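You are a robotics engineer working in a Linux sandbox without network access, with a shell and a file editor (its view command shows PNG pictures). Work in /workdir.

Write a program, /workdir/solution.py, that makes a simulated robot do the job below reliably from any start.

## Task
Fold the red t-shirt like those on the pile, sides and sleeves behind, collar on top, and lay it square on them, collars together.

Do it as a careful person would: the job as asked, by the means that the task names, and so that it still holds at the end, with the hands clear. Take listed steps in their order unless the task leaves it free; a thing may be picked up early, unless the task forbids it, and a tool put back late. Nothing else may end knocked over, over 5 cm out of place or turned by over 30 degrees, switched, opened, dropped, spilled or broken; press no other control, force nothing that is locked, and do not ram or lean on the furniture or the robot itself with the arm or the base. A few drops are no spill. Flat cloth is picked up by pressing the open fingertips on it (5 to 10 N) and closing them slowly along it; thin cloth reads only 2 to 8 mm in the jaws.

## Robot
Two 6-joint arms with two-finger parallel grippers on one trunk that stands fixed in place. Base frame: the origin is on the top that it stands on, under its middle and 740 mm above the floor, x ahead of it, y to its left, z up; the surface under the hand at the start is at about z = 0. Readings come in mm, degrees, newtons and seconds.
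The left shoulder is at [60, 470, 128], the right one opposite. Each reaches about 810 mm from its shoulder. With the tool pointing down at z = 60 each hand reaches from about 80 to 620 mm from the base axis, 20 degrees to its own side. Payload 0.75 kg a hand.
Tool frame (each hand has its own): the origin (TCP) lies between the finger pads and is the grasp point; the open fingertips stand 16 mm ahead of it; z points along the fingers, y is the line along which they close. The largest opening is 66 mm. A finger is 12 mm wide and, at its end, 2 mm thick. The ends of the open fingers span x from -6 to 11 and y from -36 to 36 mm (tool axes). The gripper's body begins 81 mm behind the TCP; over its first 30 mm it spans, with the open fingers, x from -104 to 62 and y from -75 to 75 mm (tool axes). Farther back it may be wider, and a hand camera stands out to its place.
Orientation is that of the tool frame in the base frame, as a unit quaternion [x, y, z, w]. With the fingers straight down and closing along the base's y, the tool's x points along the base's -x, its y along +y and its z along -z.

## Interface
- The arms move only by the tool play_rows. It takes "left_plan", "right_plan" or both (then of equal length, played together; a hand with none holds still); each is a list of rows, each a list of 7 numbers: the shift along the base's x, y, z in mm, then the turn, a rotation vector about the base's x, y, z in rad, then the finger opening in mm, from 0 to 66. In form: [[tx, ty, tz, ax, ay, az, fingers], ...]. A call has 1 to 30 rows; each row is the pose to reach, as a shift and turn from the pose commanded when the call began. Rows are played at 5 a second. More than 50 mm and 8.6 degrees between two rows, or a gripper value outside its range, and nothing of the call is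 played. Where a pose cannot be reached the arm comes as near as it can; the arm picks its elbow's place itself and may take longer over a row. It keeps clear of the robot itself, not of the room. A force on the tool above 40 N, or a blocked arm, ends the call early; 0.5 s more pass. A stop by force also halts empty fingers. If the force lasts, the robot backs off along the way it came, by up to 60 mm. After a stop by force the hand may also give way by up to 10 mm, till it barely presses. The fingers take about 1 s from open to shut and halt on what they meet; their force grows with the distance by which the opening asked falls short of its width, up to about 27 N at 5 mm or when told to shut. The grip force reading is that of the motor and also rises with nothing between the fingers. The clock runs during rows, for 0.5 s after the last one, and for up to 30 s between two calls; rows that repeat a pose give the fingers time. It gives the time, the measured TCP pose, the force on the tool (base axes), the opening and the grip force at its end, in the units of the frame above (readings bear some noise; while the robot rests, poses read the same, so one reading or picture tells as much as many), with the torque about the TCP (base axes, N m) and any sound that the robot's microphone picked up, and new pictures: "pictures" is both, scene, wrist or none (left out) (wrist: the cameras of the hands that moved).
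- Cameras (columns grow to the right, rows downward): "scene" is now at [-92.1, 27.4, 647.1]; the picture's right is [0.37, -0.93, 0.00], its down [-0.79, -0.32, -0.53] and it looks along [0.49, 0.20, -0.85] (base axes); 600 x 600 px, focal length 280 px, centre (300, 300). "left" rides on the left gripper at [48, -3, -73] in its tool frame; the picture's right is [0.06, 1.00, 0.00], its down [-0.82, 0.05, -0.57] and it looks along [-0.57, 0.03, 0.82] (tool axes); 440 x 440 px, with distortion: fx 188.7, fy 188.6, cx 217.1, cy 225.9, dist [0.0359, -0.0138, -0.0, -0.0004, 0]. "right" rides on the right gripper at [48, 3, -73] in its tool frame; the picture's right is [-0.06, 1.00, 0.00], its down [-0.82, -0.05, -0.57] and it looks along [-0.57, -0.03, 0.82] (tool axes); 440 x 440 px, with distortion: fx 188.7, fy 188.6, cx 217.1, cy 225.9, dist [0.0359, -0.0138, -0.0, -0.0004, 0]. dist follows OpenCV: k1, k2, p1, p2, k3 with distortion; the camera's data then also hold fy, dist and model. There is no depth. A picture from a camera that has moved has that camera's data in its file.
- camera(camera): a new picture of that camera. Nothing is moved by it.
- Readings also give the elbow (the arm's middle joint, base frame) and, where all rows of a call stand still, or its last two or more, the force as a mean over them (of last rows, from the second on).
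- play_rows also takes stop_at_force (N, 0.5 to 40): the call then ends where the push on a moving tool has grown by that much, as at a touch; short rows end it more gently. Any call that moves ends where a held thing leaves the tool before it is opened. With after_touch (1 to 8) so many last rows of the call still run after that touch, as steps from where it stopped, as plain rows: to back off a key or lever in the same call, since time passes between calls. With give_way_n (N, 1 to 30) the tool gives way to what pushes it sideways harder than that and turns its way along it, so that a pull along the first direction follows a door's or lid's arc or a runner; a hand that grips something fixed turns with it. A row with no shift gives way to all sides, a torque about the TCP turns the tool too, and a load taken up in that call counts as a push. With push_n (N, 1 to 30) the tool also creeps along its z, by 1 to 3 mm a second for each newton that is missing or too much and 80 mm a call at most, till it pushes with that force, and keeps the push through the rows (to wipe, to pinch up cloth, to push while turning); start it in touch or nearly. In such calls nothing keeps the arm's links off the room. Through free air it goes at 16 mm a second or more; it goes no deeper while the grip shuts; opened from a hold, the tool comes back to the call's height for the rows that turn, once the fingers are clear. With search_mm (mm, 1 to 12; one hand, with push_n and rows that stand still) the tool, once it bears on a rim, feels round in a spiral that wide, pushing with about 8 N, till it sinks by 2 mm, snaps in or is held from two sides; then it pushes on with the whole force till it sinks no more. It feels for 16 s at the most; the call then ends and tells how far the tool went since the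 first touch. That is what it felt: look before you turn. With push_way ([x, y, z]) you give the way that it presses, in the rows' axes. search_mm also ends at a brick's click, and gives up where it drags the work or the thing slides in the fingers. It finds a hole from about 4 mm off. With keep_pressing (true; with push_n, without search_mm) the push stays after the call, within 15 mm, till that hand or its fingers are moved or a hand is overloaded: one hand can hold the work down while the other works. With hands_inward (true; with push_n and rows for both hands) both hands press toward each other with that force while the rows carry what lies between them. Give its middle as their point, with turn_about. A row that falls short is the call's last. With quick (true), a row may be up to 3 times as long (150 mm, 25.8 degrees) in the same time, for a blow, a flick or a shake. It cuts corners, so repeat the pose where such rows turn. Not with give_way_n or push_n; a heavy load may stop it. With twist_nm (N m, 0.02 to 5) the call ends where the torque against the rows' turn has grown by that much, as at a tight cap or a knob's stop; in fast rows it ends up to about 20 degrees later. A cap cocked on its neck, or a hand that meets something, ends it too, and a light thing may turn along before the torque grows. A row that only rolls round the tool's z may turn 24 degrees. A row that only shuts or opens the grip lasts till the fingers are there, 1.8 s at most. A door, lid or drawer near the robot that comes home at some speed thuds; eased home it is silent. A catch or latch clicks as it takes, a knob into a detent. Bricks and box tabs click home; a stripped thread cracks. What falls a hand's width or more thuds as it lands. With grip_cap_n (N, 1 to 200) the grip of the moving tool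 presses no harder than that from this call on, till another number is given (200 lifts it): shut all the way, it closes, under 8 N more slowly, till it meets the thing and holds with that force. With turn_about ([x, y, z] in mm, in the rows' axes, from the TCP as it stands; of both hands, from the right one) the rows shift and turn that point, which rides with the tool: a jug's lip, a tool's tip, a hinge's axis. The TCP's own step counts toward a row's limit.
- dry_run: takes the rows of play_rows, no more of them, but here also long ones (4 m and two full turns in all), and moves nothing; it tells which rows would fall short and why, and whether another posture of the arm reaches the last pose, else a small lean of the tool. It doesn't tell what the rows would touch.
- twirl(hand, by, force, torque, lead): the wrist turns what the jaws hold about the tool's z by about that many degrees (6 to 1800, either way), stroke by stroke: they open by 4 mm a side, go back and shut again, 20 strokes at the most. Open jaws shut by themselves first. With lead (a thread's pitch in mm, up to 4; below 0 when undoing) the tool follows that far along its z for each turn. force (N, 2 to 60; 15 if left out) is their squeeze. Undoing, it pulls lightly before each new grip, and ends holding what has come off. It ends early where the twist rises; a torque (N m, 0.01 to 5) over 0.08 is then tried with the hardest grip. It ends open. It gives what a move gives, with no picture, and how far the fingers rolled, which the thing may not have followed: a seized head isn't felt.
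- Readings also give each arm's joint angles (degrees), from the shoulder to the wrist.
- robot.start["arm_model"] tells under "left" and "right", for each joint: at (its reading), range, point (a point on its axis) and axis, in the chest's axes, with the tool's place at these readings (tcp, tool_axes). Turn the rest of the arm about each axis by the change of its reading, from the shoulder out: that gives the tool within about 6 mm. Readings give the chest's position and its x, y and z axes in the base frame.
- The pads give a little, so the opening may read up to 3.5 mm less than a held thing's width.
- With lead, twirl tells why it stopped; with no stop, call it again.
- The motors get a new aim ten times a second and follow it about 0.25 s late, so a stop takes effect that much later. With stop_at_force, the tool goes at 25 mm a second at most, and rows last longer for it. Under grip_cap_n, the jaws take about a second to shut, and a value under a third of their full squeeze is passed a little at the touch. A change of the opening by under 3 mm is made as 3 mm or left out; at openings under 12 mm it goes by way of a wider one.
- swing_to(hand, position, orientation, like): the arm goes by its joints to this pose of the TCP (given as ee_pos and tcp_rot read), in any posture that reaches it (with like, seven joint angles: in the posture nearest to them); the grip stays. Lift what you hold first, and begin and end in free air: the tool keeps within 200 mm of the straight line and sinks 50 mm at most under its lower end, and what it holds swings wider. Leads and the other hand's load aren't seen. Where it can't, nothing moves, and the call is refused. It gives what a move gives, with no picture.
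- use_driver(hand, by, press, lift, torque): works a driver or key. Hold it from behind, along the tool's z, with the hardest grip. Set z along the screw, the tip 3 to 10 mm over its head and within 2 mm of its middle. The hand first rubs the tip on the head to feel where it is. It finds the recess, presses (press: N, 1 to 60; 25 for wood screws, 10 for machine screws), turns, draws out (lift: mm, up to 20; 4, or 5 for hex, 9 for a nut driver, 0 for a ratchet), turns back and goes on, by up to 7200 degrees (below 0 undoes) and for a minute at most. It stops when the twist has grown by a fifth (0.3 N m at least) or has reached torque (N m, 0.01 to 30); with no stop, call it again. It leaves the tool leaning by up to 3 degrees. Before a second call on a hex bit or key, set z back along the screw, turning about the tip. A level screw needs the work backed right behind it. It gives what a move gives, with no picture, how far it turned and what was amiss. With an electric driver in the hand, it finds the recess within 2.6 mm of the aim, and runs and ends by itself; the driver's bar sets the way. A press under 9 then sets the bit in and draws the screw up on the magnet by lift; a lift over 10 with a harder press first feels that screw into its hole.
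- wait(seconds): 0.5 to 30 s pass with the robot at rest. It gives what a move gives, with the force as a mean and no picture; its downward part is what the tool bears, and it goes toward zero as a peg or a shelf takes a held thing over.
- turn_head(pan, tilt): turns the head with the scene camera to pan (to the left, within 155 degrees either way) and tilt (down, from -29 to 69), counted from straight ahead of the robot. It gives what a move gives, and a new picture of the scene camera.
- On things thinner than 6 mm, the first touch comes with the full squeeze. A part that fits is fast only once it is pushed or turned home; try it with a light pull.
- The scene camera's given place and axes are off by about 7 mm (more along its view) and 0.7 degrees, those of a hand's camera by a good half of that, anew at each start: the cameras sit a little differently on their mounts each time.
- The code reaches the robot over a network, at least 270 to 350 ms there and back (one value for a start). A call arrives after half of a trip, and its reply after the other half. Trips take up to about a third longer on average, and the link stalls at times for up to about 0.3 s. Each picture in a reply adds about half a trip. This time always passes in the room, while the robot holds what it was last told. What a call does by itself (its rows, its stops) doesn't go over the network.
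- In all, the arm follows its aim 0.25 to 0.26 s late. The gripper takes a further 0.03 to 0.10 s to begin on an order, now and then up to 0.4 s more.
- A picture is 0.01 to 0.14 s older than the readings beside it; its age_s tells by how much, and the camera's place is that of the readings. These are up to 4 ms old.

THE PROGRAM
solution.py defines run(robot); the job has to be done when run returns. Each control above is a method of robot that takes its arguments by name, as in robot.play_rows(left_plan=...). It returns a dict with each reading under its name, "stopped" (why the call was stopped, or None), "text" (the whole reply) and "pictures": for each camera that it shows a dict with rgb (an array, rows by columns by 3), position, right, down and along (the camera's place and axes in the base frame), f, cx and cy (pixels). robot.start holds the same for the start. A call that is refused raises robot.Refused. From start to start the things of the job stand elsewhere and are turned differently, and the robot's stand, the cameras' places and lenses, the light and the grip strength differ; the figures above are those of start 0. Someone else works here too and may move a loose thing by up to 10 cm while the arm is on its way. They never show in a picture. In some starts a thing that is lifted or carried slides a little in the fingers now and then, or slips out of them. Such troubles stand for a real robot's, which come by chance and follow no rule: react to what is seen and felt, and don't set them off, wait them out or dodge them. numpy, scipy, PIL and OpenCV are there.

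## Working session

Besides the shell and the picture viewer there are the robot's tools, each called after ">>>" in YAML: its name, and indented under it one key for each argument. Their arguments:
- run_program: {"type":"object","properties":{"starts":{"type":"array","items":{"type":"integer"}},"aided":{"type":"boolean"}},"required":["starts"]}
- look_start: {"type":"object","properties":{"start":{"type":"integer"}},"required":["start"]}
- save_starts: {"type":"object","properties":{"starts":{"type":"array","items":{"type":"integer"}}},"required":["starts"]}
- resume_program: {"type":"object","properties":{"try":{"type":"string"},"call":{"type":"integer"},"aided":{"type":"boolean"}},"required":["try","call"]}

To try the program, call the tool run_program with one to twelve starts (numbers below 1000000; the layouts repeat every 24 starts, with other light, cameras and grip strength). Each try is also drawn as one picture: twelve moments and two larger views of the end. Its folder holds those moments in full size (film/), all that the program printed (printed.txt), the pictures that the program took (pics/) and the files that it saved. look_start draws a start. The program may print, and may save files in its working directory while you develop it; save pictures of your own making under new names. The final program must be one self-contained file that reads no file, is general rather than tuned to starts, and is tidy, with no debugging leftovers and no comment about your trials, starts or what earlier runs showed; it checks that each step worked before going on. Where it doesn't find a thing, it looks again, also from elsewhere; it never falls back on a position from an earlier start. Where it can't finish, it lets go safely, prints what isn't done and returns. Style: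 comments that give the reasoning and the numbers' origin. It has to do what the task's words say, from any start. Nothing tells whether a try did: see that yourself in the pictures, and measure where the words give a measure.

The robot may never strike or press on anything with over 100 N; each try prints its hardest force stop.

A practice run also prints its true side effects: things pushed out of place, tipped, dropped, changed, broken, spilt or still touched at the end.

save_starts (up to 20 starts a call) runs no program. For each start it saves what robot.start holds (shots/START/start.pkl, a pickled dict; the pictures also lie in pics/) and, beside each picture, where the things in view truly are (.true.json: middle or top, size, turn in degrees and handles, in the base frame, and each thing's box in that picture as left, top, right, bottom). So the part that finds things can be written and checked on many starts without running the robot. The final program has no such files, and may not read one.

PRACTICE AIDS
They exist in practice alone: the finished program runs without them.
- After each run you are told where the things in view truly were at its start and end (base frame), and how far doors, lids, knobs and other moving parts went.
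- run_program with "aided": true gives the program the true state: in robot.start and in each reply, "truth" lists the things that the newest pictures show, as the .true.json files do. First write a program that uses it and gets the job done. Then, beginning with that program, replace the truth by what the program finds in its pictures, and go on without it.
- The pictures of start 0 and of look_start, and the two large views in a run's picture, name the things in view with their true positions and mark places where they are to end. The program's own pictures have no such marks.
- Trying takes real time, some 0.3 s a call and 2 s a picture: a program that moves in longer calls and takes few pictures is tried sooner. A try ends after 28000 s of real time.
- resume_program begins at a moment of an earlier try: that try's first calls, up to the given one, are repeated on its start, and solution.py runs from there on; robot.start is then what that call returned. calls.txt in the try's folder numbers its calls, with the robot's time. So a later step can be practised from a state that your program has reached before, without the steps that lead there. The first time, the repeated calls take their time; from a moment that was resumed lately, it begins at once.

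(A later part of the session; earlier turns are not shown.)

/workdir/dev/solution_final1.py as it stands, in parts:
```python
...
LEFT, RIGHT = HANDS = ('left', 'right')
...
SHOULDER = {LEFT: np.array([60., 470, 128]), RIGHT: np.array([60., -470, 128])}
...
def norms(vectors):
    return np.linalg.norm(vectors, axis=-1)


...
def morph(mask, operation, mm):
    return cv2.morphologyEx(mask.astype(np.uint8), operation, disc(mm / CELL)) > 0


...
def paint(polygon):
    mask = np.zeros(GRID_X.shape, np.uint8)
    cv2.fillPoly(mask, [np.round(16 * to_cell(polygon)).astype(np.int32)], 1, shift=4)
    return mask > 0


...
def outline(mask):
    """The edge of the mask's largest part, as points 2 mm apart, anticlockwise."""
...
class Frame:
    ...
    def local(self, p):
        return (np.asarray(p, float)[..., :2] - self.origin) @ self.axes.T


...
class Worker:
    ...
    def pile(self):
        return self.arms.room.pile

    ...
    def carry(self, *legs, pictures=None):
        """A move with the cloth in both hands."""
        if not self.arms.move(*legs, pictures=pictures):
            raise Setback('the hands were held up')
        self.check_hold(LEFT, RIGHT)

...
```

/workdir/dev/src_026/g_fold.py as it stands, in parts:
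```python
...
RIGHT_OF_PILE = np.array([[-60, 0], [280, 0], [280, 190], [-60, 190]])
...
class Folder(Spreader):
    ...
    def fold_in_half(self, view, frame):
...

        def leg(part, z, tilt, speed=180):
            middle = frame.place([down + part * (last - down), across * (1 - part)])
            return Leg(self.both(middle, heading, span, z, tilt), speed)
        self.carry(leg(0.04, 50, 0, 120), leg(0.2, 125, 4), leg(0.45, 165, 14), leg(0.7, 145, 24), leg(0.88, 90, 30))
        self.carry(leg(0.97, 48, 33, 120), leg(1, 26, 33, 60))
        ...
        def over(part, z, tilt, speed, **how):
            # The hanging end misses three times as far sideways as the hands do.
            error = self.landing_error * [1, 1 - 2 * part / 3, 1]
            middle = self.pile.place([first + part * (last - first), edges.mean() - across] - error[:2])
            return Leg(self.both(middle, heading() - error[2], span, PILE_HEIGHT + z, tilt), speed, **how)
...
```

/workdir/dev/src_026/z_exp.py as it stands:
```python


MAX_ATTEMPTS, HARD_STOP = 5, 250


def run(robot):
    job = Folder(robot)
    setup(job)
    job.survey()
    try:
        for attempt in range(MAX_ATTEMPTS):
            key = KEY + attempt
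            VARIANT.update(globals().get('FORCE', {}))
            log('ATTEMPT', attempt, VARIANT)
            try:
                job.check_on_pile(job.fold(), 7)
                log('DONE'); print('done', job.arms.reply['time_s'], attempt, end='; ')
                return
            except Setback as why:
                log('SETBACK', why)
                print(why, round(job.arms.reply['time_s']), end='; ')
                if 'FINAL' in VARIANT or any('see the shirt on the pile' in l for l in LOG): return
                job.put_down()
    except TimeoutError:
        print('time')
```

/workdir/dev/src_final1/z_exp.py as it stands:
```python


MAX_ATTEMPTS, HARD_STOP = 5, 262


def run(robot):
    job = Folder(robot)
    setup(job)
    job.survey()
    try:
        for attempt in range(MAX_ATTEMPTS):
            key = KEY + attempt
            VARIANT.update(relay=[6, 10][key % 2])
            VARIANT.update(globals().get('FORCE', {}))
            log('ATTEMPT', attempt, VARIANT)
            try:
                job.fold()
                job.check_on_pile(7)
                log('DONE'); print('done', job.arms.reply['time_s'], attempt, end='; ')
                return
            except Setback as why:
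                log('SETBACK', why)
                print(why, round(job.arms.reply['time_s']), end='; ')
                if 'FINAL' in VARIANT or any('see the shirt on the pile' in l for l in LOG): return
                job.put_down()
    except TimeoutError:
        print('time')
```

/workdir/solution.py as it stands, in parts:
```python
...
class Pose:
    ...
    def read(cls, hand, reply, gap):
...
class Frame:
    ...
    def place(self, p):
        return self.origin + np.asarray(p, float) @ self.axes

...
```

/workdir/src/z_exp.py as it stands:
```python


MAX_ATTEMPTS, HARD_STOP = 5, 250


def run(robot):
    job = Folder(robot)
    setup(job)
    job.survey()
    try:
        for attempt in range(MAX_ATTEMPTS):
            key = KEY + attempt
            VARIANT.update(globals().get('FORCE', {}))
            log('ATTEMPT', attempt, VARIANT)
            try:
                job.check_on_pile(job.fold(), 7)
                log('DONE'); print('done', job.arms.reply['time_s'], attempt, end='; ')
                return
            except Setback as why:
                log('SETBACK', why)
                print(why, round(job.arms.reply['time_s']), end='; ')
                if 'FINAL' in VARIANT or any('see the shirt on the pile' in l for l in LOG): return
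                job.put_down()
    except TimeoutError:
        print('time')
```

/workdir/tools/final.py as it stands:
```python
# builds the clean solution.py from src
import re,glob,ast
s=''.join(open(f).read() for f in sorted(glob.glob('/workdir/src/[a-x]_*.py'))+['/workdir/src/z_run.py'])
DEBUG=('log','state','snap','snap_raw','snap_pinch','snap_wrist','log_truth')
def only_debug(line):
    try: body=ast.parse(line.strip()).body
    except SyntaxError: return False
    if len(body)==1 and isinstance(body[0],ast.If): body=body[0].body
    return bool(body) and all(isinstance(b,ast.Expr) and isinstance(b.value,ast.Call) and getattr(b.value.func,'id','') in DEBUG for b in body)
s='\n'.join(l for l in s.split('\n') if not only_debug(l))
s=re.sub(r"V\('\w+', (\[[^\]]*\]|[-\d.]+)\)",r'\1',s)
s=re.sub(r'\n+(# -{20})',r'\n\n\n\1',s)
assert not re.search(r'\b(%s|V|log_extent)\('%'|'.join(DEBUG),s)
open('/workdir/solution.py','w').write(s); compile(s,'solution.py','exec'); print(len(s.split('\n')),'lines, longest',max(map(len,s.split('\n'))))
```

```bash
cd /workdir && cat src/e_skills.py src/f_spread.py
```

```text
# ---------------------------------------------------------------- seeing and taking hold

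HEAD = dict(pan=15, tilt=55)   # shows the table from the left arm's foot to the pile
OTHER_HEAD_POSES = (15, 55), (-20, 62), (50, 58), (10, 69)
PARKED = {LEFT: (250, 590, 210), RIGHT: (230, -430, 210)}   # out of the head camera's way
TRAVEL_HEIGHT = 125   # over the heap, the pile and the bowl
HOVER = 40            # near enough to aim, far enough to see round the fingers
PRESS = 6             # N
# The least that the jaws read on a pleat of one ply, of front and back, and of the half fold with its flap.
ONE_PLY, TWO_PLIES, ALL_PLIES = 1.4, 2.95, 4.7
USUAL_BEARING = {LEFT: -45, RIGHT: 65}   # from the arms' feet to the middle of the table


class Grip:
    """A place to pinch. The jaws close along `closing`, give or take `slack` degrees.
    `line` is the way in the cloth that will run from the right hand to the left, along
    `heading`. The cloth lies `thick` on a `floor`. `width` is how much of its edge is used
    to find the place again. If the jaws read under `least`, a new try goes farther `inward`.
    Of the two yaws that close the same way, one `facing` the given heading is preferred.
    With `scoop` the fingers swing back against `closing` by so many degrees."""

    def __init__(self, spot, closing, line, inward, slack=20, gap=40, floor=0, thick=6, width=45, heading=90,
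                 least=0, facing=None, scoop=0):
        self.spot, self.closing, self.slack, self.gap = np.array(spot, float), closing, slack, gap
        self.inward, self.floor, self.thick, self.width, self.least = way(inward), floor, thick, width, least
        self.facing = np.zeros(2) if facing is None else way(facing)
        self.lean = -scoop * way(closing)
        self.turn = wrap(heading - line)
        self.line = heading - self.turn

    @classmethod
    def on(cls, corner, hand, floor=0):
        inward = azimuth(corner.inward)
        inset = 45 if floor else 18   # on the pile, no fingertip may go down beside the shirt
        return cls(corner.point + inset * corner.inward, inward, inward + 90 + 90 * SIDE[hand], inward,
                   slack=48, gap=48, floor=floor, thick=16 if floor else 6, width=35)


class Worker:
    """Looks, pinches and lets go. Places are as the head camera sees them."""

    def __init__(self, robot):
        self.robot, self.arms = robot, Arms(robot)
        self.table = None
        self.sightings = []
        self.twist = {}   # each hand's yaw less the heading of the line between the holds

    @property
    def pile(self):
        return self.arms.room.pile

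    def picture(self, name='scene'):
        pictures = self.arms.reply.get('pictures') or {}
        return pictures.get(name) or self.robot.camera(camera=name)['pictures'][name]

    def look(self, height=3.0):
        return View(self.picture(), height, self.table)

    def look_for(self, what, find):
        """What `find` makes of a picture; the head turns elsewhere till it makes something."""
        found = find(self.picture())
        if not found:
            for pan, tilt in OTHER_HEAD_POSES:
                found = found or find(self.robot.turn_head(pan=pan, tilt=tilt)['pictures']['scene'])
            self.arms.reply = self.robot.turn_head(**HEAD)
        if not found:
            raise Setback(what + ' is nowhere to be seen')
        return found

    def survey(self):
        self.arms.reply = self.robot.turn_head(**HEAD)
        self.table = Table(View(self.picture()))
        self.arms.room.wall = self.table.far
        self.stand_back()
        self.arms.room.pile = self.look_for('the pile', lambda camera: find_pile(camera, self.table, 5))
        log('table', self.table.near, self.table.far, 'pile', self.pile.origin.round(), round(self.pile.angle))

    def from_pile(self, spot):
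        return -cv2.pointPolygonTest(self.pile.place(FOLDED).astype(np.float32), tuple(map(float, spot[:2])), True)

    def shift(self, hand, spot):
        """Arm and head camera disagree by up to 25 mm. This is what the hands' cameras have
        shown of that so far, carried over to spot: a share common to both arms, a share of
        each arm, and one that changes over the table."""
        def alike(hand_a, a, hand_b, b):
            return 80 + (hand_a == hand_b) * (50 + 70 * math.exp(-(dist(a, b) / 260) ** 2 / 2))
        if not self.sightings:
            return np.zeros(2)
        among = [[alike(*a[:2], *b[:2]) for b in self.sightings] for a in self.sightings]
        weights = np.linalg.solve(among + 12 * np.eye(len(among)), [alike(hand, spot, *s[:2]) for s in self.sightings])
        return weights @ [s[2] for s in self.sightings]

    def aim(self, hand, spot, z):
        return at(np.asarray(spot)[:2] + self.shift(hand, spot), z)

    def place_of(self, hand):
        tip = self.arms.pose(hand).tip
        return at(tip[:2] - self.shift(hand, tip), tip[2])

    def span(self):
        return float(np.linalg.norm(self.place_of(LEFT) - self.place_of(RIGHT)))

    def pinch_poses(self, hand, grip):
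        """The poses for a grip, each with its drawback, best first. Both fingertips must
        meet the cloth together, so the hand leans about the line of closing and barely along it."""
        if grip.floor == 0 and self.from_pile(grip.spot) < 35:
            return []
        tip = self.aim(hand, grip.spot, grip.floor)
        heading = bearing(hand, tip)
        swings = np.array([[about, along] for about in range(-56, 57, 7) for along in (-12, -6, 0, 6, 12)])
        found = []
        for turn in np.linspace(-grip.slack, grip.slack, 3 + 2 * int(grip.slack / 12)):
            for side in (90, -90):
                yaw = heading + wrap(grip.closing + turn + side - heading)
                rolls = abs(yaw - heading), abs(yaw + grip.turn - USUAL_BEARING[hand])
                if max(rolls) > MAX_ROLL:
                    continue
                leans = grip.lean + swings @ [way(yaw), way(yaw + 90)]
                margins = Pose(hand, tip, yaw).margins(leans, self.arms.room)
                for (about, along), lean, spare, clear in zip(swings, leans, *margins):
                    if spare > 0 and clear > LEAST_ROOM:
                        drawback = (0.6 * abs(turn) + 0.7 * abs(about) + 0.01 * about ** 2 + 0.5 * along ** 2
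                                    + 2 * max(0, 30 - clear) - 10 * grip.facing @ way(yaw)
                                    + 0.05 * rolls[0] + 0.15 * rolls[1] + 0.5 * max(0, rolls[1] - 115))
                        found.append((drawback, Pose(hand, tip, yaw, lean, grip.gap)))
        return sorted(found, key=lambda pair: pair[0])

    def choose_poses(self, grips):
        """The best poses for the grips in which the hands keep clear of each other."""
        options = [self.pinch_poses(h, grips[h])[:260] if h in grips else [(0, self.arms.pose(h))] for h in HANDS]
        if not all(options):
            return None
        left, right = (np.array([pose.balls() for _, pose in found]) for found in options)
        gaps = lambda z: (norms(left[:, None, :, None] - right[None, :, None] + [0, 0, z]) - BALL_PAIRS).min((2, 3))
        drawbacks = np.add.outer(*([drawback for drawback, _ in found] for found in options))
        drawbacks += 5 * np.maximum(0, HANDS_APART - 4 - np.minimum(gaps(HOVER), gaps(-HOVER)))   # one pinches first
        drawbacks[gaps(0) < HANDS_APART] = np.inf
        best = np.unravel_index(np.argmin(drawbacks), drawbacks.shape)
        if drawbacks[best] == np.inf:
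            return None
        return {h: found[k][1] for h, found, k in zip(HANDS, options, best) if h in grips}

    def travel(self, poses, pictures=None):
        """Up, round the arms' feet and down to the poses."""
        high = max([TRAVEL_HEIGHT] + [p.tip[2] for p in poses.values()])
        up = {h: to(by=[0, 0, max(0, TRAVEL_HEIGHT - self.arms.pose(h).tip[2])]) for h in poses}
        over = {h: to_pose(p.moved([0, 0, high - p.tip[2]])) for h, p in poses.items()}
        return self.arms.move(Leg(up), Leg(over, 600, swing=True), Leg({h: to_pose(p) for h, p in poses.items()}, 400),
                              pictures=pictures)

    def approach(self, poses, pictures=None):
        if not self.travel(poses, pictures):
            raise Setback('the way to the cloth was not free')

    def park(self, *hands, pictures=None):
        for _ in range(2):
            if self.travel({h: Pose(h, PARKED[h], bearing(h, PARKED[h]), gap=48) for h in hands}, pictures):
                break

    def stand_back(self):
        """Parks the empty hands, and sees whether the pile is still where it was."""
        self.park(*HANDS, pictures='scene')
        self.arms.room.pile = self.pile_now(2.5)

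    def pile_now(self, max_error):
        """With its collar hidden the pile fits either way round, so a large turn is not believed."""
        pile = find_pile(self.picture(), self.table, max_error)
        return pile if pile and not (self.pile and abs(wrap(pile.angle - self.pile.angle)) > 60) else self.pile

    def pinch(self, view, grips, tries=3):
        """Pinches the cloth of the view with each hand that has a grip, one after the other."""
        poses = self.choose_poses(grips)
        if not poses:
            log('no poses', {h: (g.spot.round().tolist(), round(g.closing), round(g.turn), round(self.from_pile(g.spot)), sorted({round(p.yaw) for _, p in self.pinch_poses(h, g)})) for h, g in grips.items()})
            raise Setback('the hands cannot reach the cloth')
        hover = lambda hand: poses[hand].moved([0, 0, HOVER + grips[hand].thick - 6])
        self.approach({h: hover(h) for h in grips}, 'wrist')
        for hand, grip in grips.items():
            for again in range(tries):
                if again:
                    self.let_go(hand)
                    # The fingers are 100 mm long; they swing inward and the hand stays clear of the other.
                    grip.spot += 7 * grip.inward
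                    poses[hand] = poses[hand].moved(at(7 * grip.inward, 0), 4 * grip.inward)
                    self.arms.move(Leg({hand: to_pose(hover(hand))}, 150), Leg(), pictures='wrist')
                self.press_and_shut(view, grip, poses[hand], PRESS + 1.5 * again)
                if self.arms.holds(hand) and self.arms.thickness(hand) > grip.least:
                    break
            if not self.arms.holds(hand):
                raise Setback('the fingers shut on nothing')
            self.twist[hand] = poses[hand].yaw - grip.line

    def press_and_shut(self, view, grip, pose, force):
        hand = pose.hand
        close = View(self.picture(hand), grip.floor + grip.thick / 2, self.table)
        shift = register(view, close, grip.spot, self.shift(hand, grip.spot), grip.width)
        log('pinch', hand, grip.spot.round(), 'closing', round(grip.closing), 'yaw', round(pose.yaw), pose.lean.round(), 'guess', self.shift(hand, grip.spot).round(), 'shift', None if shift is None else shift.round())
        snap_pinch(view, close, grip, pose, shift)
        if shift is None:
            raise Setback('the cloth is not where it was seen')
        self.sightings.append((hand, grip.spot.copy(), shift))
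        inside = at(grip.spot + shift, grip.floor + grip.thick / 2)
        above = lambda z: Leg({hand: to(inside + [0, 0, z], pose.yaw, pose.lean, grip.gap)})
        # The last millimetres are left to the creep of push_n, so that the tips land softly.
        self.arms.move(above(26), above(17), above(11), Leg(rows=6), Leg({hand: to(gap=0)}), Leg(),
                       push_n=force, push_way=[0, 0, -1])
        state(self, 'pinched', hand)

    def let_go(self, *hands):
        """A leaning hand opens without its lower finger sinking, and draws back along
        the fingers, so that it does not scoop the cloth up again."""
        gap = 36
        turns = {h: self.arms.pose(h).rotation() for h in hands}
        rise = lambda turn: [0, 0, gap / 2 * abs(turn.apply([0, 1, 0])[2])]
        self.arms.move(Leg({h: to(by=rise(turn), gap=gap) for h, turn in turns.items()}),
                       Leg({h: to(by=turn.apply([0, 0, -55])) for h, turn in turns.items()}, 160))

    def put_down(self):
        """After a setback: lowers what still hangs to the free middle of the table, and lets go."""
        carriers = [h for h in HANDS if self.arms.holds(h) and self.place_of(h)[2] > 110]
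        self.let_go(*(h for h in HANDS if h not in carriers[:1]))
        for hand in carriers[:1]:
            self.park(OTHER[hand])
            self.arms.move(Leg({hand: to([300, 110, 470])}, 250), Leg({hand: to([330, 220, 70])}, 250))
            self.let_go(hand)
        self.stand_back()

    def check_hold(self, *hands):
        if not all(self.arms.holds(h) for h in hands):
            raise Setback('the cloth slipped out')

    def carry(self, *legs, pictures=None):
        """A move with the cloth in both hands."""
        if not self.arms.move(*legs, pictures=pictures):
            raise Setback('the hands were held up')
        self.check_hold(LEFT, RIGHT)

    def both(self, middle, heading, span, z, tilt=0):
        """Goals for the hands as the ends of a line that runs from the right one to the left.
        The fingers tilt toward the line's right (ahead, if it runs along y), as far as the hands
        then keep off each other."""
        for share in (1, 0.6, 0.2):
            goals = {h: to(self.aim(h, np.asarray(middle)[:2] + SIDE[h] * span / 2 * way(heading), height),
                           heading + self.twist[h], share * tilt * way(heading - 90))
                     for h, height in zip(HANDS, np.broadcast_to(z, 2))}
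            row = {h: self.arms.goal_pose(self.arms.pose(h), goals[h]) for h in HANDS}
            if hands_gap(kept_clear(row, self.arms.room)) >= HANDS_APART:
                break
        return goals

    def line(self):
        """The middle and the heading of the line between the hands."""
        left, right = (self.place_of(h)[:2] for h in HANDS)
        return (left + right) / 2, 90 + wrap(azimuth(left - right) - 90)


# ---------------------------------------------------------------- spreading the shirt

def best_corners(view):
    """The likeliest true corners of the shirt. A cuff shows as a straight 100 mm between two
    corners; its upper one is the sharper and has the longer edge beside it."""
    found = corners(view)
    ranked = []
    for before, corner, after in zip(found[-1:] + found[:-1], found, found[1:] + found[:1]):
        score = min(corner.bend, 90) + 0.3 * min(*corner.sides, 60)
        for mate, side in ((before, 0), (after, 1)):
            span = dist(corner.point, mate.point)
            if 84 < span < 112 and corner.sides[side] > 0.85 * span and min(corner.bend, mate.bend) > 50:
                score += 60 + 0.2 * min(corner.sides[1 - side], 50)
        ranked.append((score, corner))
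    return [corner for _, corner in sorted(ranked, key=lambda pair: -pair[0])]


def find_top(view, sides):
    """The best fit of the collar and one shoulder with its sleeve: its error, side and frame."""
    fits = []
    for side in sides:
        matcher = Matcher(view.cloth, view.known, (SHIRT_TOP * [1, side])[::side])
        frame = matcher.search()
        if frame:
            fits.append((matcher.cost(frame), side, frame))
    error, side, frame = min(fits, key=lambda fit: fit[0], default=(Matcher.FAR, 0, None))
    if frame: log('top', frame.origin.round(), round(frame.angle), side, round(error, 1)); snap('top', view, frame.place(SHIRT_TOP * [1, side]))
    return error, side, frame


def find_hem(view):
    """The frame of the hem if it lies open on the near side, else None."""
    matcher = Matcher(view.cloth, view.known, SHIRT_HEM)
    frame = matcher.search(max_angle=35)
    if frame: log('hem', frame.origin.round(), round(frame.angle), round(matcher.cost(frame), 1)); snap('hem', view, frame.place(SHIRT_HEM))
    # A wavy hem fits within 4.3 mm; other edges do that only when they lie at a slant.
    return frame if frame and abs(frame.angle) < 35 and matcher.cost(frame) + abs(frame.angle) / 25 < 4.5 else None


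def shows_print(view, frame):
    """Whether half of the sun on the chest (3000 mm^2 and more) shows where it belongs."""
    return (view.yellow & (norms(GRID - frame.place(PRINT)) < 60)).sum() * CELL ** 2 > 1500


def sleeve_tip(frame, side):
    return Corner(frame.place(SLEEVE_TIP * [1, side]), np.array([0.23, -0.97 * side]) @ frame.axes)


def far_tips(view, held):
    """How far the shirt trails from where it is held, and the corners at that end, best first.
    Of a cuff's two corners, the sleeve's tip tends to lie farther from the robot."""
    edge = outline(view.cloth)
    if not len(edge):
        raise Setback('the shirt is out of sight')
    end = edge[np.argmax(norms(edge - held))]
    curled = Corner(end, unit(held - end))   # a tip that has curled up shows no corner
    tips = [c for c in corners(view) if dist(c.point, held) > dist(end, held) - 80] + [curled]
    tips.sort(key=lambda c: 25 * (c is curled) - dist(c.point, held) - 0.25 * c.point[0])
    log('tips', round(dist(end, held)), [round(dist(c.point, held)) for c in tips]); snap('trail', view, dots=[tips[0].point])
    return dist(end, held), tips


def beside_left_foot(x):
    """How far left the left hand can work at this x: 195 mm from its arm's foot."""
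    return SHOULDER[LEFT][1] - math.sqrt(max(0, 195 ** 2 - (x - SHOULDER[LEFT][0]) ** 2))


# The first side is held at the ends of its crease, a little outside it, as the fold rolls in.
HEM_HOLD, SHOULDER_HOLD = np.array([LENGTH - 18, -HEM_CREASE - 2]), np.array([50, DRIFT - SHOULDER_CREASE - 2])
SURE_FIT = 2.9     # mean error of an outline; crumpled cloth fits no better than 3.2 mm
SLEEVE_SPAN = 435  # the holds on the sleeves' tips are 458 mm apart, less what the pinches gather
FULL_TRAIL = 380   # sleeve to sleeve is 494 mm, of which 400 and more show behind the hand


class Spreader(Worker):
    def __init__(self, robot):
        super().__init__(robot)
        self.failed_pinches = 0
        self.crease_error = {LEFT: 0, RIGHT: 0}   # how far inside its aim each hand's end of the crease came out

    def take_first(self, view, hand, found, tries=2, floor=0):
        """Pinches the first of these corners that the hand can reach, and gives that corner."""
        for corner in found:
            grips = {hand: Grip.on(corner, hand, floor)}
            if self.choose_poses(grips):
                self.pinch(view, grips, tries)
                return corner
        raise Setback('no corner of the shirt is within reach')

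    def take_any_corner(self):
        """Gives the left hand a corner. The shirt will come out chest down if that is the sleeve
        that a wearer's right arm goes through; tells whether it is known to be the other one."""
        def with_corners(camera):
            view = View(camera, table=self.table)
            return view if corners(view) else None
        view, floor = self.look_for('the red shirt', with_corners), 0
        if self.from_pile(GRID[view.cloth].mean(0)) < 0:
            view, floor = View(view.camera, PILE_HEIGHT + 15, self.table), PILE_HEIGHT
        middle = Corner(GRID.reshape(-1, 2)[np.argmax(depth_inside(view.cloth))], way(0))   # if no corner will do
        found, wrong_sleeve = best_corners(view) + [middle], None
        error, side, top = find_top(view, (1, -1))
        if error < SURE_FIT:
            found.insert(0, sleeve_tip(top, side))
            wrong_sleeve = found[0] if (side == 1) == shows_print(view, top) else None
        # After a pinch that failed, the next corner gets its turn.
        first = self.failed_pinches % len(found)
        self.failed_pinches += 1
        snap('corner', view, dots=[found[first].point], box=(620, -150, 540, -380))
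        taken = self.take_first(view, LEFT, found[first:] + found[:first], 1, floor)
        self.failed_pinches = 0
        return taken is wrong_sleeve

    def trail(self):
        """Hangs the shirt from the left hand, so that it untangles, and trails it out over the table."""
        pile = self.pile.place(FOLDED).max(0)
        x, y = max(310, min(self.table.far - 200, pile[0] + 60)), max(-20, pile[1] + 30)
        yaw = wrap(self.twist[LEFT] + 90, 180) - 55
        for tries_left in (1, 0):
            # Near its foot the arm reads its own speeding up as a force, so the swing starts gently.
            done = self.arms.move(Leg({LEFT: to(by=[0, 0, max(0, 135 - self.place_of(LEFT)[2])])}, 250),
                                  Leg({LEFT: to([260, 220, 440], yaw + 30)}, 280, ease=True, swing=True),
                                  Leg({LEFT: to([x, y, 560], yaw)}, 300), Leg(rows=2),
                                  Leg({LEFT: to([x, y + 25, 460])}, 200),
                                  Leg({LEFT: to([(2 * x + 275) / 3, y + 170, 420], yaw + 20)}, 300),
                                  Leg({LEFT: to([(x + 550) / 3, 380, 250])}, 300),
                                  Leg({LEFT: to([275, 480, 130])}, 250), pictures='scene')
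            state(self, 'trailed', LEFT)
            self.check_hold(LEFT)
            if done:
                break
            if not tries_left:
                raise Setback('the hand was held up')
        self.twist[LEFT] = -90

    def take_two_tips(self, change_over):
        """Whatever the shirt hangs by, a sleeve or a corner of the hem hangs lowest. The left hand
        changes over to that till the shirt trails at full length; then the right takes the tip."""
        for tries_left in (3, 2, 1, 0):
            self.trail()
            view, held = self.look(), self.place_of(LEFT)[:2]
            length, tips = far_tips(view, held)
            if not tries_left or not change_over and length > FULL_TRAIL:
                return self.take_first(view, RIGHT, tips)
            self.let_go(LEFT)
            self.stand_back()
            view = self.look()
            self.take_first(view, LEFT, far_tips(view, held)[1])
            change_over = False

    def hang(self, middle, span, heading=90, height=400):
        """Lifts the line between the hands and brings it there."""
        here, first = self.line()
        slack = min(span, self.span()) - 10
        self.carry(Leg(self.both(here, first, slack, [max(self.place_of(h)[2] + 40, 150) for h in HANDS]), 200),
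                   Leg(self.both((2 * here + middle) / 3, (2 * first + heading) / 3, slack, 330), 280, taut=True),
                   Leg(self.both(middle, heading, span, height), 220, taut=True), Leg(rows=2))

    def lay_away(self, span):
        """Lays the hanging shirt down away from the robot, so that its lowest part lies near."""
        y = np.clip(self.pile.place(FOLDED)[:, 1].max() + 215, 135, 200)
        near = 190 + max(0, y - 160)
        far = min(near + 275, self.table.far - 65)
        self.hang(np.array([near, y]), span)
        self.carry(Leg(self.both([near, y], 90, span, 345), 150), Leg(self.both([far - 25, y], 90, span, 120), 250),
                   Leg(self.both([far, y], 90, span, 80), 150), pictures='scene')
        state(self, 'away %.0f' % span, LEFT, RIGHT)

    def lay_toward(self, span):
        """Lays it down toward the robot. The right hand stays well above the pile."""
        far = min(self.table.far - 60, 530)
        near = np.clip(self.table.far - 390, 130, 210)
        y = beside_left_foot(near) - span / 2
        self.hang(np.array([far - 30, y]), span)
        self.carry(Leg(self.both([far, y], 90, span, 350), 150), Leg(self.both([near + 30, y], 90, span, [80, 115]), 250),
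                   Leg(self.both([near, y], 90, span, [40, 85]), 150), pictures='scene')
        state(self, 'toward %.0f' % span, LEFT, RIGHT)

    def free_sleeve(self, view):
        """The tip of a sleeve that has hung down between the hands, or None, and whether that is
        sure. It lies nearest the robot. A cuff is 100 mm wide; the hem's corners have longer sides."""
        error, side, top = find_top(view, (1, -1))
        if error < SURE_FIT:
            return sleeve_tip(top, side), True
        free = [c for c in corners(view) if min(dist(c.point, self.place_of(h)) for h in HANDS) > 120]
        lowest = min(free, key=lambda c: c.point[0], default=None)
        log('cuff', lowest and (lowest.point.round(), lowest.sides))
        return lowest if lowest and min(lowest.sides) < 118 else None, False

    def open_hem(self):
        """Lays the shirt out till it has hung by both sleeves; then its hem lies open. Else the
        nearer hand changes over to the free sleeve. Gives no hem if the shirt is tangled."""
        span = self.span() + 35
        for tries_left in (3, 2, 1, 0):
            self.lay_away(min(span, SLEEVE_SPAN))
            view = self.look()
            hem = find_hem(view)
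            if hem:
                return view, hem
            tip, sure = self.free_sleeve(view)
            if not (tip and tries_left):
                break
            hand = min(HANDS, key=lambda h: dist(self.place_of(h), tip.point))
            if not self.pinch_poses(hand, Grip.on(tip, hand)):
                break
            self.let_go(hand)
            self.take_first(view, hand, [tip])
            span = SLEEVE_SPAN if sure else self.span() + 45
        return view, None

    def open_top(self):
        """Held by a sleeve and the hem's other end, the shirt lays its free shoulder out flat.
        A twisted sleeve keeps the collar folded, so the left wrist tries other turns."""
        twist = self.twist[LEFT]
        for span, turn in ((SLEEVE_SPAN - 10, 0), (SLEEVE_SPAN, 120), (SLEEVE_SPAN, -120)):
            self.twist[LEFT] = twist + turn
            self.lay_toward(span)
            view = self.look()
            error, _, top = find_top(view, [1])
            if error < SURE_FIT or error < 4.5 and shows_print(view, top):
                return view, top
        raise Setback('the collar did not come to lie open')

    def take_crease(self, view, hand, spot, axis, skew=0):
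        """Moves the hand's hold to an end of the crease; axis runs from hem to collar."""
        self.let_go(hand)
        inward = axis + 180 * (hand == LEFT)
        spot = spot - self.crease_error[hand] * way(axis + 90)
        self.pinch(view, {hand: Grip(spot, axis + 90 + skew, axis, inward, width=65, least=TWO_PLIES)})

    def spread(self):
        """From any heap to a hold by both ends of one side's crease, pinched from the chest's side."""
        change_over, tangles = self.take_any_corner(), 0
        for _ in range(5):
            self.take_two_tips(change_over)
            view, hem = self.open_hem()
            # A tangle falls out when the shirt hangs from one hand; if not, then from another corner.
            tangles += not hem
            change_over = not hem and tangles % 2 == 0
            if not hem:
                log('TANGLED')
                self.let_go(RIGHT)
                self.park(RIGHT)
                continue
            self.take_crease(view, RIGHT, hem.place([LENGTH - HEM_HOLD[0], HEM_HOLD[1]]), hem.angle)
            view, top = self.open_top()
            if shows_print(view, top):
                # The jaws follow the shoulder's slope, so that both tips are well on the cloth.
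                return self.take_crease(view, LEFT, top.place(SHOULDER_HOLD * MIRROR), top.angle + 180, skew=-12)
            # With the other sleeve in the left hand it will come out the other way up.
            log('WRONG WAY UP')
            self.let_go(LEFT, RIGHT)
            self.stand_back()
            self.take_first(self.look(), LEFT, [sleeve_tip(top, 1)])
        raise Setback('the shirt did not open')
```

```bash
cd /workdir && python3 - <<'E'
p='src/g_fold.py'; s=open(p).read()
old="""        def leg(part, z, tilt, speed=180):
            middle = frame.place([down + part * (last - down), across * (1 - part)])
"""
new="""        def leg(part, z, tilt, speed=180):
            # The second side lies on top and spreads, so the hem goes 4 mm toward the first.
            middle = frame.place([down + part * (last - down), across - part * (across + 4)])
"""
assert old in s; s=s.replace(old,new); open(p,'w').write(s)
E
tools/build.sh z_exp.py >/dev/null; (SLOT=0 timeout 300 python3 tools/mock.py 670 255 -141 -9 2>&1 | tail -8)
python3 tools/final.py; awk 'length>122{print FILENAME": "FNR": "length}' solution.py; python3 -m pyflakes solution.py 2>&1 | head; grep -n -i -E "trial|batch|start [0-9]|debug|truth|open\(" solution.py
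```

```text
158.1 #63 end real 12
158.1 #63 see the shirt on the pile [ 358. -166.] 168 from [ 361. -158.] 171 0.6 [[-88.0, -87.0, nan, nan, nan], [88.0, 87.0, nan, nan, nan]] [[6.0, 12.0, 8.0], [213.0, 216.0, 213.0]]
158.1 #63 seen real 12
162.3 #65 right side head 2.0 2 line [-2.000e-02  8.811e+01] 4.0 2
162.3 #65 final size [-4. -5.] turn -3 off [[4.0, -0.0], [7.0, 2.0]] hollow 2 collar 1 0.5
162.3 #65 SETBACK the chest is not on top

cpu 11.654885292053223
1488 lines, longest 128
solution.py: 122: 123
solution.py: 1178: 124
solution.py: 1346: 125
solution.py: 1388: 128
python3.13: No module named pyflakes
```

```bash
cd /workdir && for n in 122 1178 1346 1388; do sed -n ${n}p solution.py; done; awk 'length>120' solution.py | wc -l; python3 - <<'E'
import ast,builtins,symtable
s=open('/workdir/solution.py').read()
t=symtable.symtable(s,'s','exec')
top={x.get_name() for x in t.get_symbols() if x.is_assigned() or x.is_imported() or x.is_namespace()}
used=set()
def walk(t):
    for x in t.get_symbols():
        if x.is_referenced() and (x.is_global() or t.get_type()=='module'):
            used.add(x.get_name())
            if x.get_name() not in top and not hasattr(builtins,x.get_name()): print('undefined',x.get_name(),t.get_name())
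    for c in t.get_children(): walk(c)
walk(t); print('unused',top-used)
tree=ast.parse(s)
attrs={n.attr for n in ast.walk(tree) if isinstance(n,ast.Attribute)}
for c in ast.walk(tree):
    if isinstance(c,ast.ClassDef):
        for f in c.body:
            if isinstance(f,ast.FunctionDef) and f.name not in attrs and not f.name.startswith('__'): print('unused method',c.name,f.name)
E
```

```text
        return leaning(self.lean if lean is None else lean) * (Rotation.from_rotvec([0, 0, math.radians(self.yaw)]) * DOWN)
                    + 3 * short(130, norms(points - SHOULDER[LEFT][:2])) + 4 * short(200, norms(holds - SHOULDER[LEFT][:2]))
        self.carry(here(15, 70), here(90, hang + 20), here(90, hang + 105), over(0, hang + 65, 0, 150, taut=True, ease=True),
        edge = self.pile.local(outline(morph(getattr(view, colour), cv2.MORPH_OPEN, 6) & paint(self.pile.place(RIGHT_OF_PILE))))
10
unused {'run'}
```

```bash
cd /workdir && python3 - <<'E'
def sub(p,old,new):
    s=open(p).read(); assert old in s,old; open(p,'w').write(s.replace(old,new))
g='src/g_fold.py'
sub(g,"""        edge = self.pile.local(outline(morph(getattr(view, colour), cv2.MORPH_OPEN, 6) & paint(self.pile.place(RIGHT_OF_PILE))))
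""","""        cloth = morph(getattr(view, colour), cv2.MORPH_OPEN, 6) & paint(self.pile.place(RIGHT_OF_PILE))
        edge = self.pile.local(outline(cloth))
""")
sub(g,"""        self.carry(here(15, 70), here(90, hang + 20), here(90, hang + 105), over(0, hang + 65, 0, 150, taut=True, ease=True),
                   over(*arc[0]), pictures='scene')
""","""        self.carry(here(15, 70), here(90, hang + 20), here(90, hang + 105),
                   over(0, hang + 65, 0, 150, taut=True, ease=True), over(*arc[0]), pictures='scene')
""")
sub(g,"""                    + 3 * short(130, norms(points - SHOULDER[LEFT][:2])) + 4 * short(200, norms(holds - SHOULDER[LEFT][:2]))
""","""                    + 3 * short(130, norms(points - SHOULDER[LEFT][:2]))
                    + 4 * short(200, norms(holds - SHOULDER[LEFT][:2]))
""")
E
python3 tools/final.py; cp solution.py dev/solution_final2.py; rm -rf dev/src_final2; cp -r src dev/src_final2; diff dev/solution_final1.py solution.py | head -330
```

```text
1490 lines, longest 123
1125a1126,1140
> RIGHT_OF_PILE = np.array([[-60, 0], [280, 0], [280, 190], [-60, 190]])
> 
> 
> def find_collar(view, pile, top, middle):
>     """The frame of the collar near that place on the pile, and the error of its fit."""
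>     matcher = Matcher(view.cloth, view.known, both_sides(COLLAR))
>     collar = min((matcher.polish(Frame(pile.place([top, middle + aside]), pile.angle + turn))
>                   for aside in (-24, -8, 8, 24) for turn in (-6, 6)), key=matcher.cost)
>     return collar, matcher.cost(collar)
> 
> 
> def deepest_hollow(edge, where):
>     """What sticks out of an outline leaves a hollow beside it, about three quarters as deep."""
>     hull = cv2.convexHull(edge.astype(np.float32))
>     return max((cv2.pointPolygonTest(hull, tuple(map(float, p)), True) for p in edge[where]), default=0)
1128a1144,1150
>     def __init__(self, robot):
>         super().__init__(robot)
>         # What has gone wrong in a fold partly comes back in the next, and is allowed for.
>         self.narrower = 0
>         # Down, across and turn. Stretched to the pile, the left arm ends too near, which turns the shirt.
>         self.landing_error = np.array([0, 0, 2.5])
> 
1156c1178,1179
<                     + 3 * short(130, norms(points - SHOULDER[LEFT][:2])) + 4 * short(200, norms(holds - SHOULDER[LEFT][:2]))
---
>                     + 3 * short(130, norms(points - SHOULDER[LEFT][:2]))
>                     + 4 * short(200, norms(holds - SHOULDER[LEFT][:2]))
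1200a1224,1226
>         # The first side's shoulder rolls in to 62 mm. Where it differs, the second side makes up for part
>         # of that; for all of it, the collar would leave the middle.
>         wider = 0.4 * (extent(view.cloth, frame, 1, [60, 350])[:, 0] + [62, HEM_CREASE]) - self.narrower
1205c1231
<         creases = {LEFT: SHOULDER_CREASE + DRIFT + 28, RIGHT: HEM_CREASE + 2}
---
>         creases = dict(zip(HANDS, wider + [SHOULDER_CREASE + DRIFT + 21, HEM_CREASE - 3]))
1286c1312,1313
<             middle = frame.place([down + part * (last - down), across * (1 - part)])
---
>             # The second side lies on top and spreads, so the hem goes 4 mm toward the first.
>             middle = frame.place([down + part * (last - down), across - part * (across + 4)])
1298c1325
<         off the pile's middle, it is lifted again before the hands let go."""
---
>         off the pile's middle or askew, it is lifted again before the hands let go."""
1302,1303c1329
<         target = self.pile
<         heading = lambda: wrap(target.angle + 180) + 90
---
>         heading = lambda: wrap(self.pile.angle + 180) + 90
1315,1316c1341,1344
<             middle = target.place([first + part * (last - first), edges.mean() - across])
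<             return Leg(self.both(middle, heading(), span, PILE_HEIGHT + z, tilt), speed, **how)
---
>             # The hanging end misses three times as far sideways as the hands do.
>             error = self.landing_error * [1, 1 - 2 * part / 3, 1]
>             middle = self.pile.place([first + part * (last - first), edges.mean() - across] - error[:2])
>             return Leg(self.both(middle, heading() - error[2], span, PILE_HEIGHT + z, tilt), speed, **how)
1319,1320c1347,1348
<         self.carry(here(15, 70), here(90, hang + 20), here(90, hang + 105), over(0, hang + 65, 0, 150, taut=True, ease=True),
<                    over(*arc[0]), pictures='scene')
---
>         self.carry(here(15, 70), here(90, hang + 20), here(90, hang + 105),
>                    over(0, hang + 65, 0, 150, taut=True, ease=True), over(*arc[0]), pictures='scene')
1323c1351
<             target = self.arms.room.pile = pile
---
>             self.arms.room.pile = pile
1328c1356,1361
<             if not tries_left or np.abs(miss).max() < 11:
---
>             good = (np.abs(miss) < [11, 11, 7]).all()
>             if tries_left and not good:
>                 self.carry(*(over(*point) for point in arc[-2::-1]))
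>             # A turned hold also drags the collar aside, and turns it by a third more than it is turned itself.
>             self.landing_error += [miss[0], miss[1] + 0.5 * miss[2], 0.75 * miss[2]]
>             if good:
1330,1333c1363
<             self.carry(*(over(*point) for point in arc[-2::-1]))
<             # The hanging end misses three times as far sideways as the hands do.
<             collar, fold = target.place([-miss, [FOLDED_LENGTH - miss[0], -miss[1] / 3]])
<             target = Frame(collar, azimuth(fold - collar))
---
>         self.landing_error *= [0.6, 0.6, 0.8]   # the share that comes from the arms and not from this fold
1338c1368,1369
<         pile. The left arm may hide the left edge; turned over, the shirt is longer and wider."""
---
>         pile, and how much it is turned. The left arm may hide the left edge; turned over, the shirt
>         is longer and wider."""
1342c1373
<             return np.zeros(2)
---
>             return np.zeros(3)
1348c1379,1399
<         return np.clip(miss, -30, 30)
---
>         collar, error = find_collar(view, self.pile, top, middle)
>         return np.clip([*miss, wrap(collar.angle - self.pile.angle) * (error < 5)], [-30, -30, -16], [30, 30, 16])
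> 
>     def look_down_on_right(self, colour):
>         """The head camera looks at the pile from its left and misses what hangs down on its right.
>         Gives the outline of the cloth there, as the right hand's camera sees it from straight above."""
>         tip = at(self.pile.place([FOLDED_LENGTH / 2, 57]), 210)   # the camera is 48 mm farther right
>         yaw = bearing(RIGHT, tip) + wrap(self.pile.angle - 90 - bearing(RIGHT, tip))
>         self.approach({RIGHT: Pose(RIGHT, tip, yaw, gap=66)}, 'wrist')
>         view = View(self.picture(RIGHT), PILE_HEIGHT, self.table)
>         cloth = morph(getattr(view, colour), cv2.MORPH_OPEN, 6) & paint(self.pile.place(RIGHT_OF_PILE))
>         edge = self.pile.local(outline(cloth))
>         self.park(RIGHT)
>         return edge
> 
>     def pile_edge(self):
>         """The line of the bare pile's right edge in that view. The hand's camera errs by some
>         degrees, but alike in the same pose."""
>         edge = self.look_down_on_right('blue')
>         side = edge[(edge[:, 0] > 45) & (edge[:, 0] < 180) & (edge[:, 1] > 45)]
>         return np.polyfit(*side.T, 1) if len(side) > 30 else [0, FOLDED_WIDTH / 2]
1350c1401
<     def check_on_pile(self, spare):
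---
>     def check_on_pile(self, pile_edge, spare):
1357,1359c1408,1414
<         # What sticks out leaves a hollow beside it, about three quarters as deep.
<         hull = cv2.convexHull(edge.astype(np.float32))
<         hollow = max(cv2.pointPolygonTest(hull, tuple(map(float, p)), True) for p in edge[edge[:, 0] > top + 25])
---
>         hollow = deepest_hollow(edge, edge[:, 0] > top + 25)
>         right = self.look_down_on_right('cloth')
>         if len(right):
>             off[1, 1] = max(off[1, 1], (right[:, 1] - np.polyval(pile_edge, right[:, 0])).max() - 4)
>             hollow = max(hollow, deepest_hollow(right, (right > [top + 25, 70]).all(1)))
>         # A fold's error in width grows by a third as it is turned over; a third of it comes back in the next.
>         self.narrower = np.clip(self.narrower + (off[1, 1] - off[0, 1]) / 4, -10, 10)
1362,1365c1417,1418
<         matcher = Matcher(view.cloth, view.known, both_sides(COLLAR))
<         collar = min((matcher.polish(Frame(self.pile.place([top, middle + aside]), self.pile.angle + turn))
<                       for aside in (-24, -8, 8, 24) for turn in (-6, 6)), key=matcher.cost)
<         aside = self.pile.local(collar.place(COLLAR[0]))[1] - middle
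---
>         collar, collar_error = find_collar(view, self.pile, top, middle)
>         aside, turn = self.pile.local(collar.place(COLLAR[0]))[1] - middle, wrap(collar.angle - self.pile.angle)
1369c1422
<             'the shirt does not lie square on the pile': np.abs(off).max() > 25 - spare,
---
>             'the shirt does not lie square on the pile': np.abs(off).max() > 25 - spare or abs(turn) > 12 - spare / 3,
1374c1427
<             'the collar does not lie open in the middle': matcher.cost(collar) > 2.5 or abs(aside) > 25 - 0.7 * spare}
---
>             'the collar does not lie open in the middle': collar_error > 2.5 or abs(aside) > 25 - 0.7 * spare}
1376c1429
<               f'collar by {abs(aside):.0f} mm; sides straight within {hollow:.0f} mm.')
---
>               f'collar by {abs(aside):.0f} mm and {abs(turn):.0f} degrees; sides straight within {hollow:.0f} mm.')
1393a1447
>         """From any heap to the pile; gives the line of the pile's right edge for the check."""
1402a1457
>         pile_edge = self.pile_edge()
1403a1459
>         return pile_edge
1422c1478
<             job.fold()
---
>             pile_edge = job.fold()
1424c1480
<             job.check_on_pile(spare=np.interp(clock(), [500, 1100], [7, 0]))
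---
>             job.check_on_pile(pile_edge, spare=np.interp(clock(), [500, 1100], [7, 0]))
```

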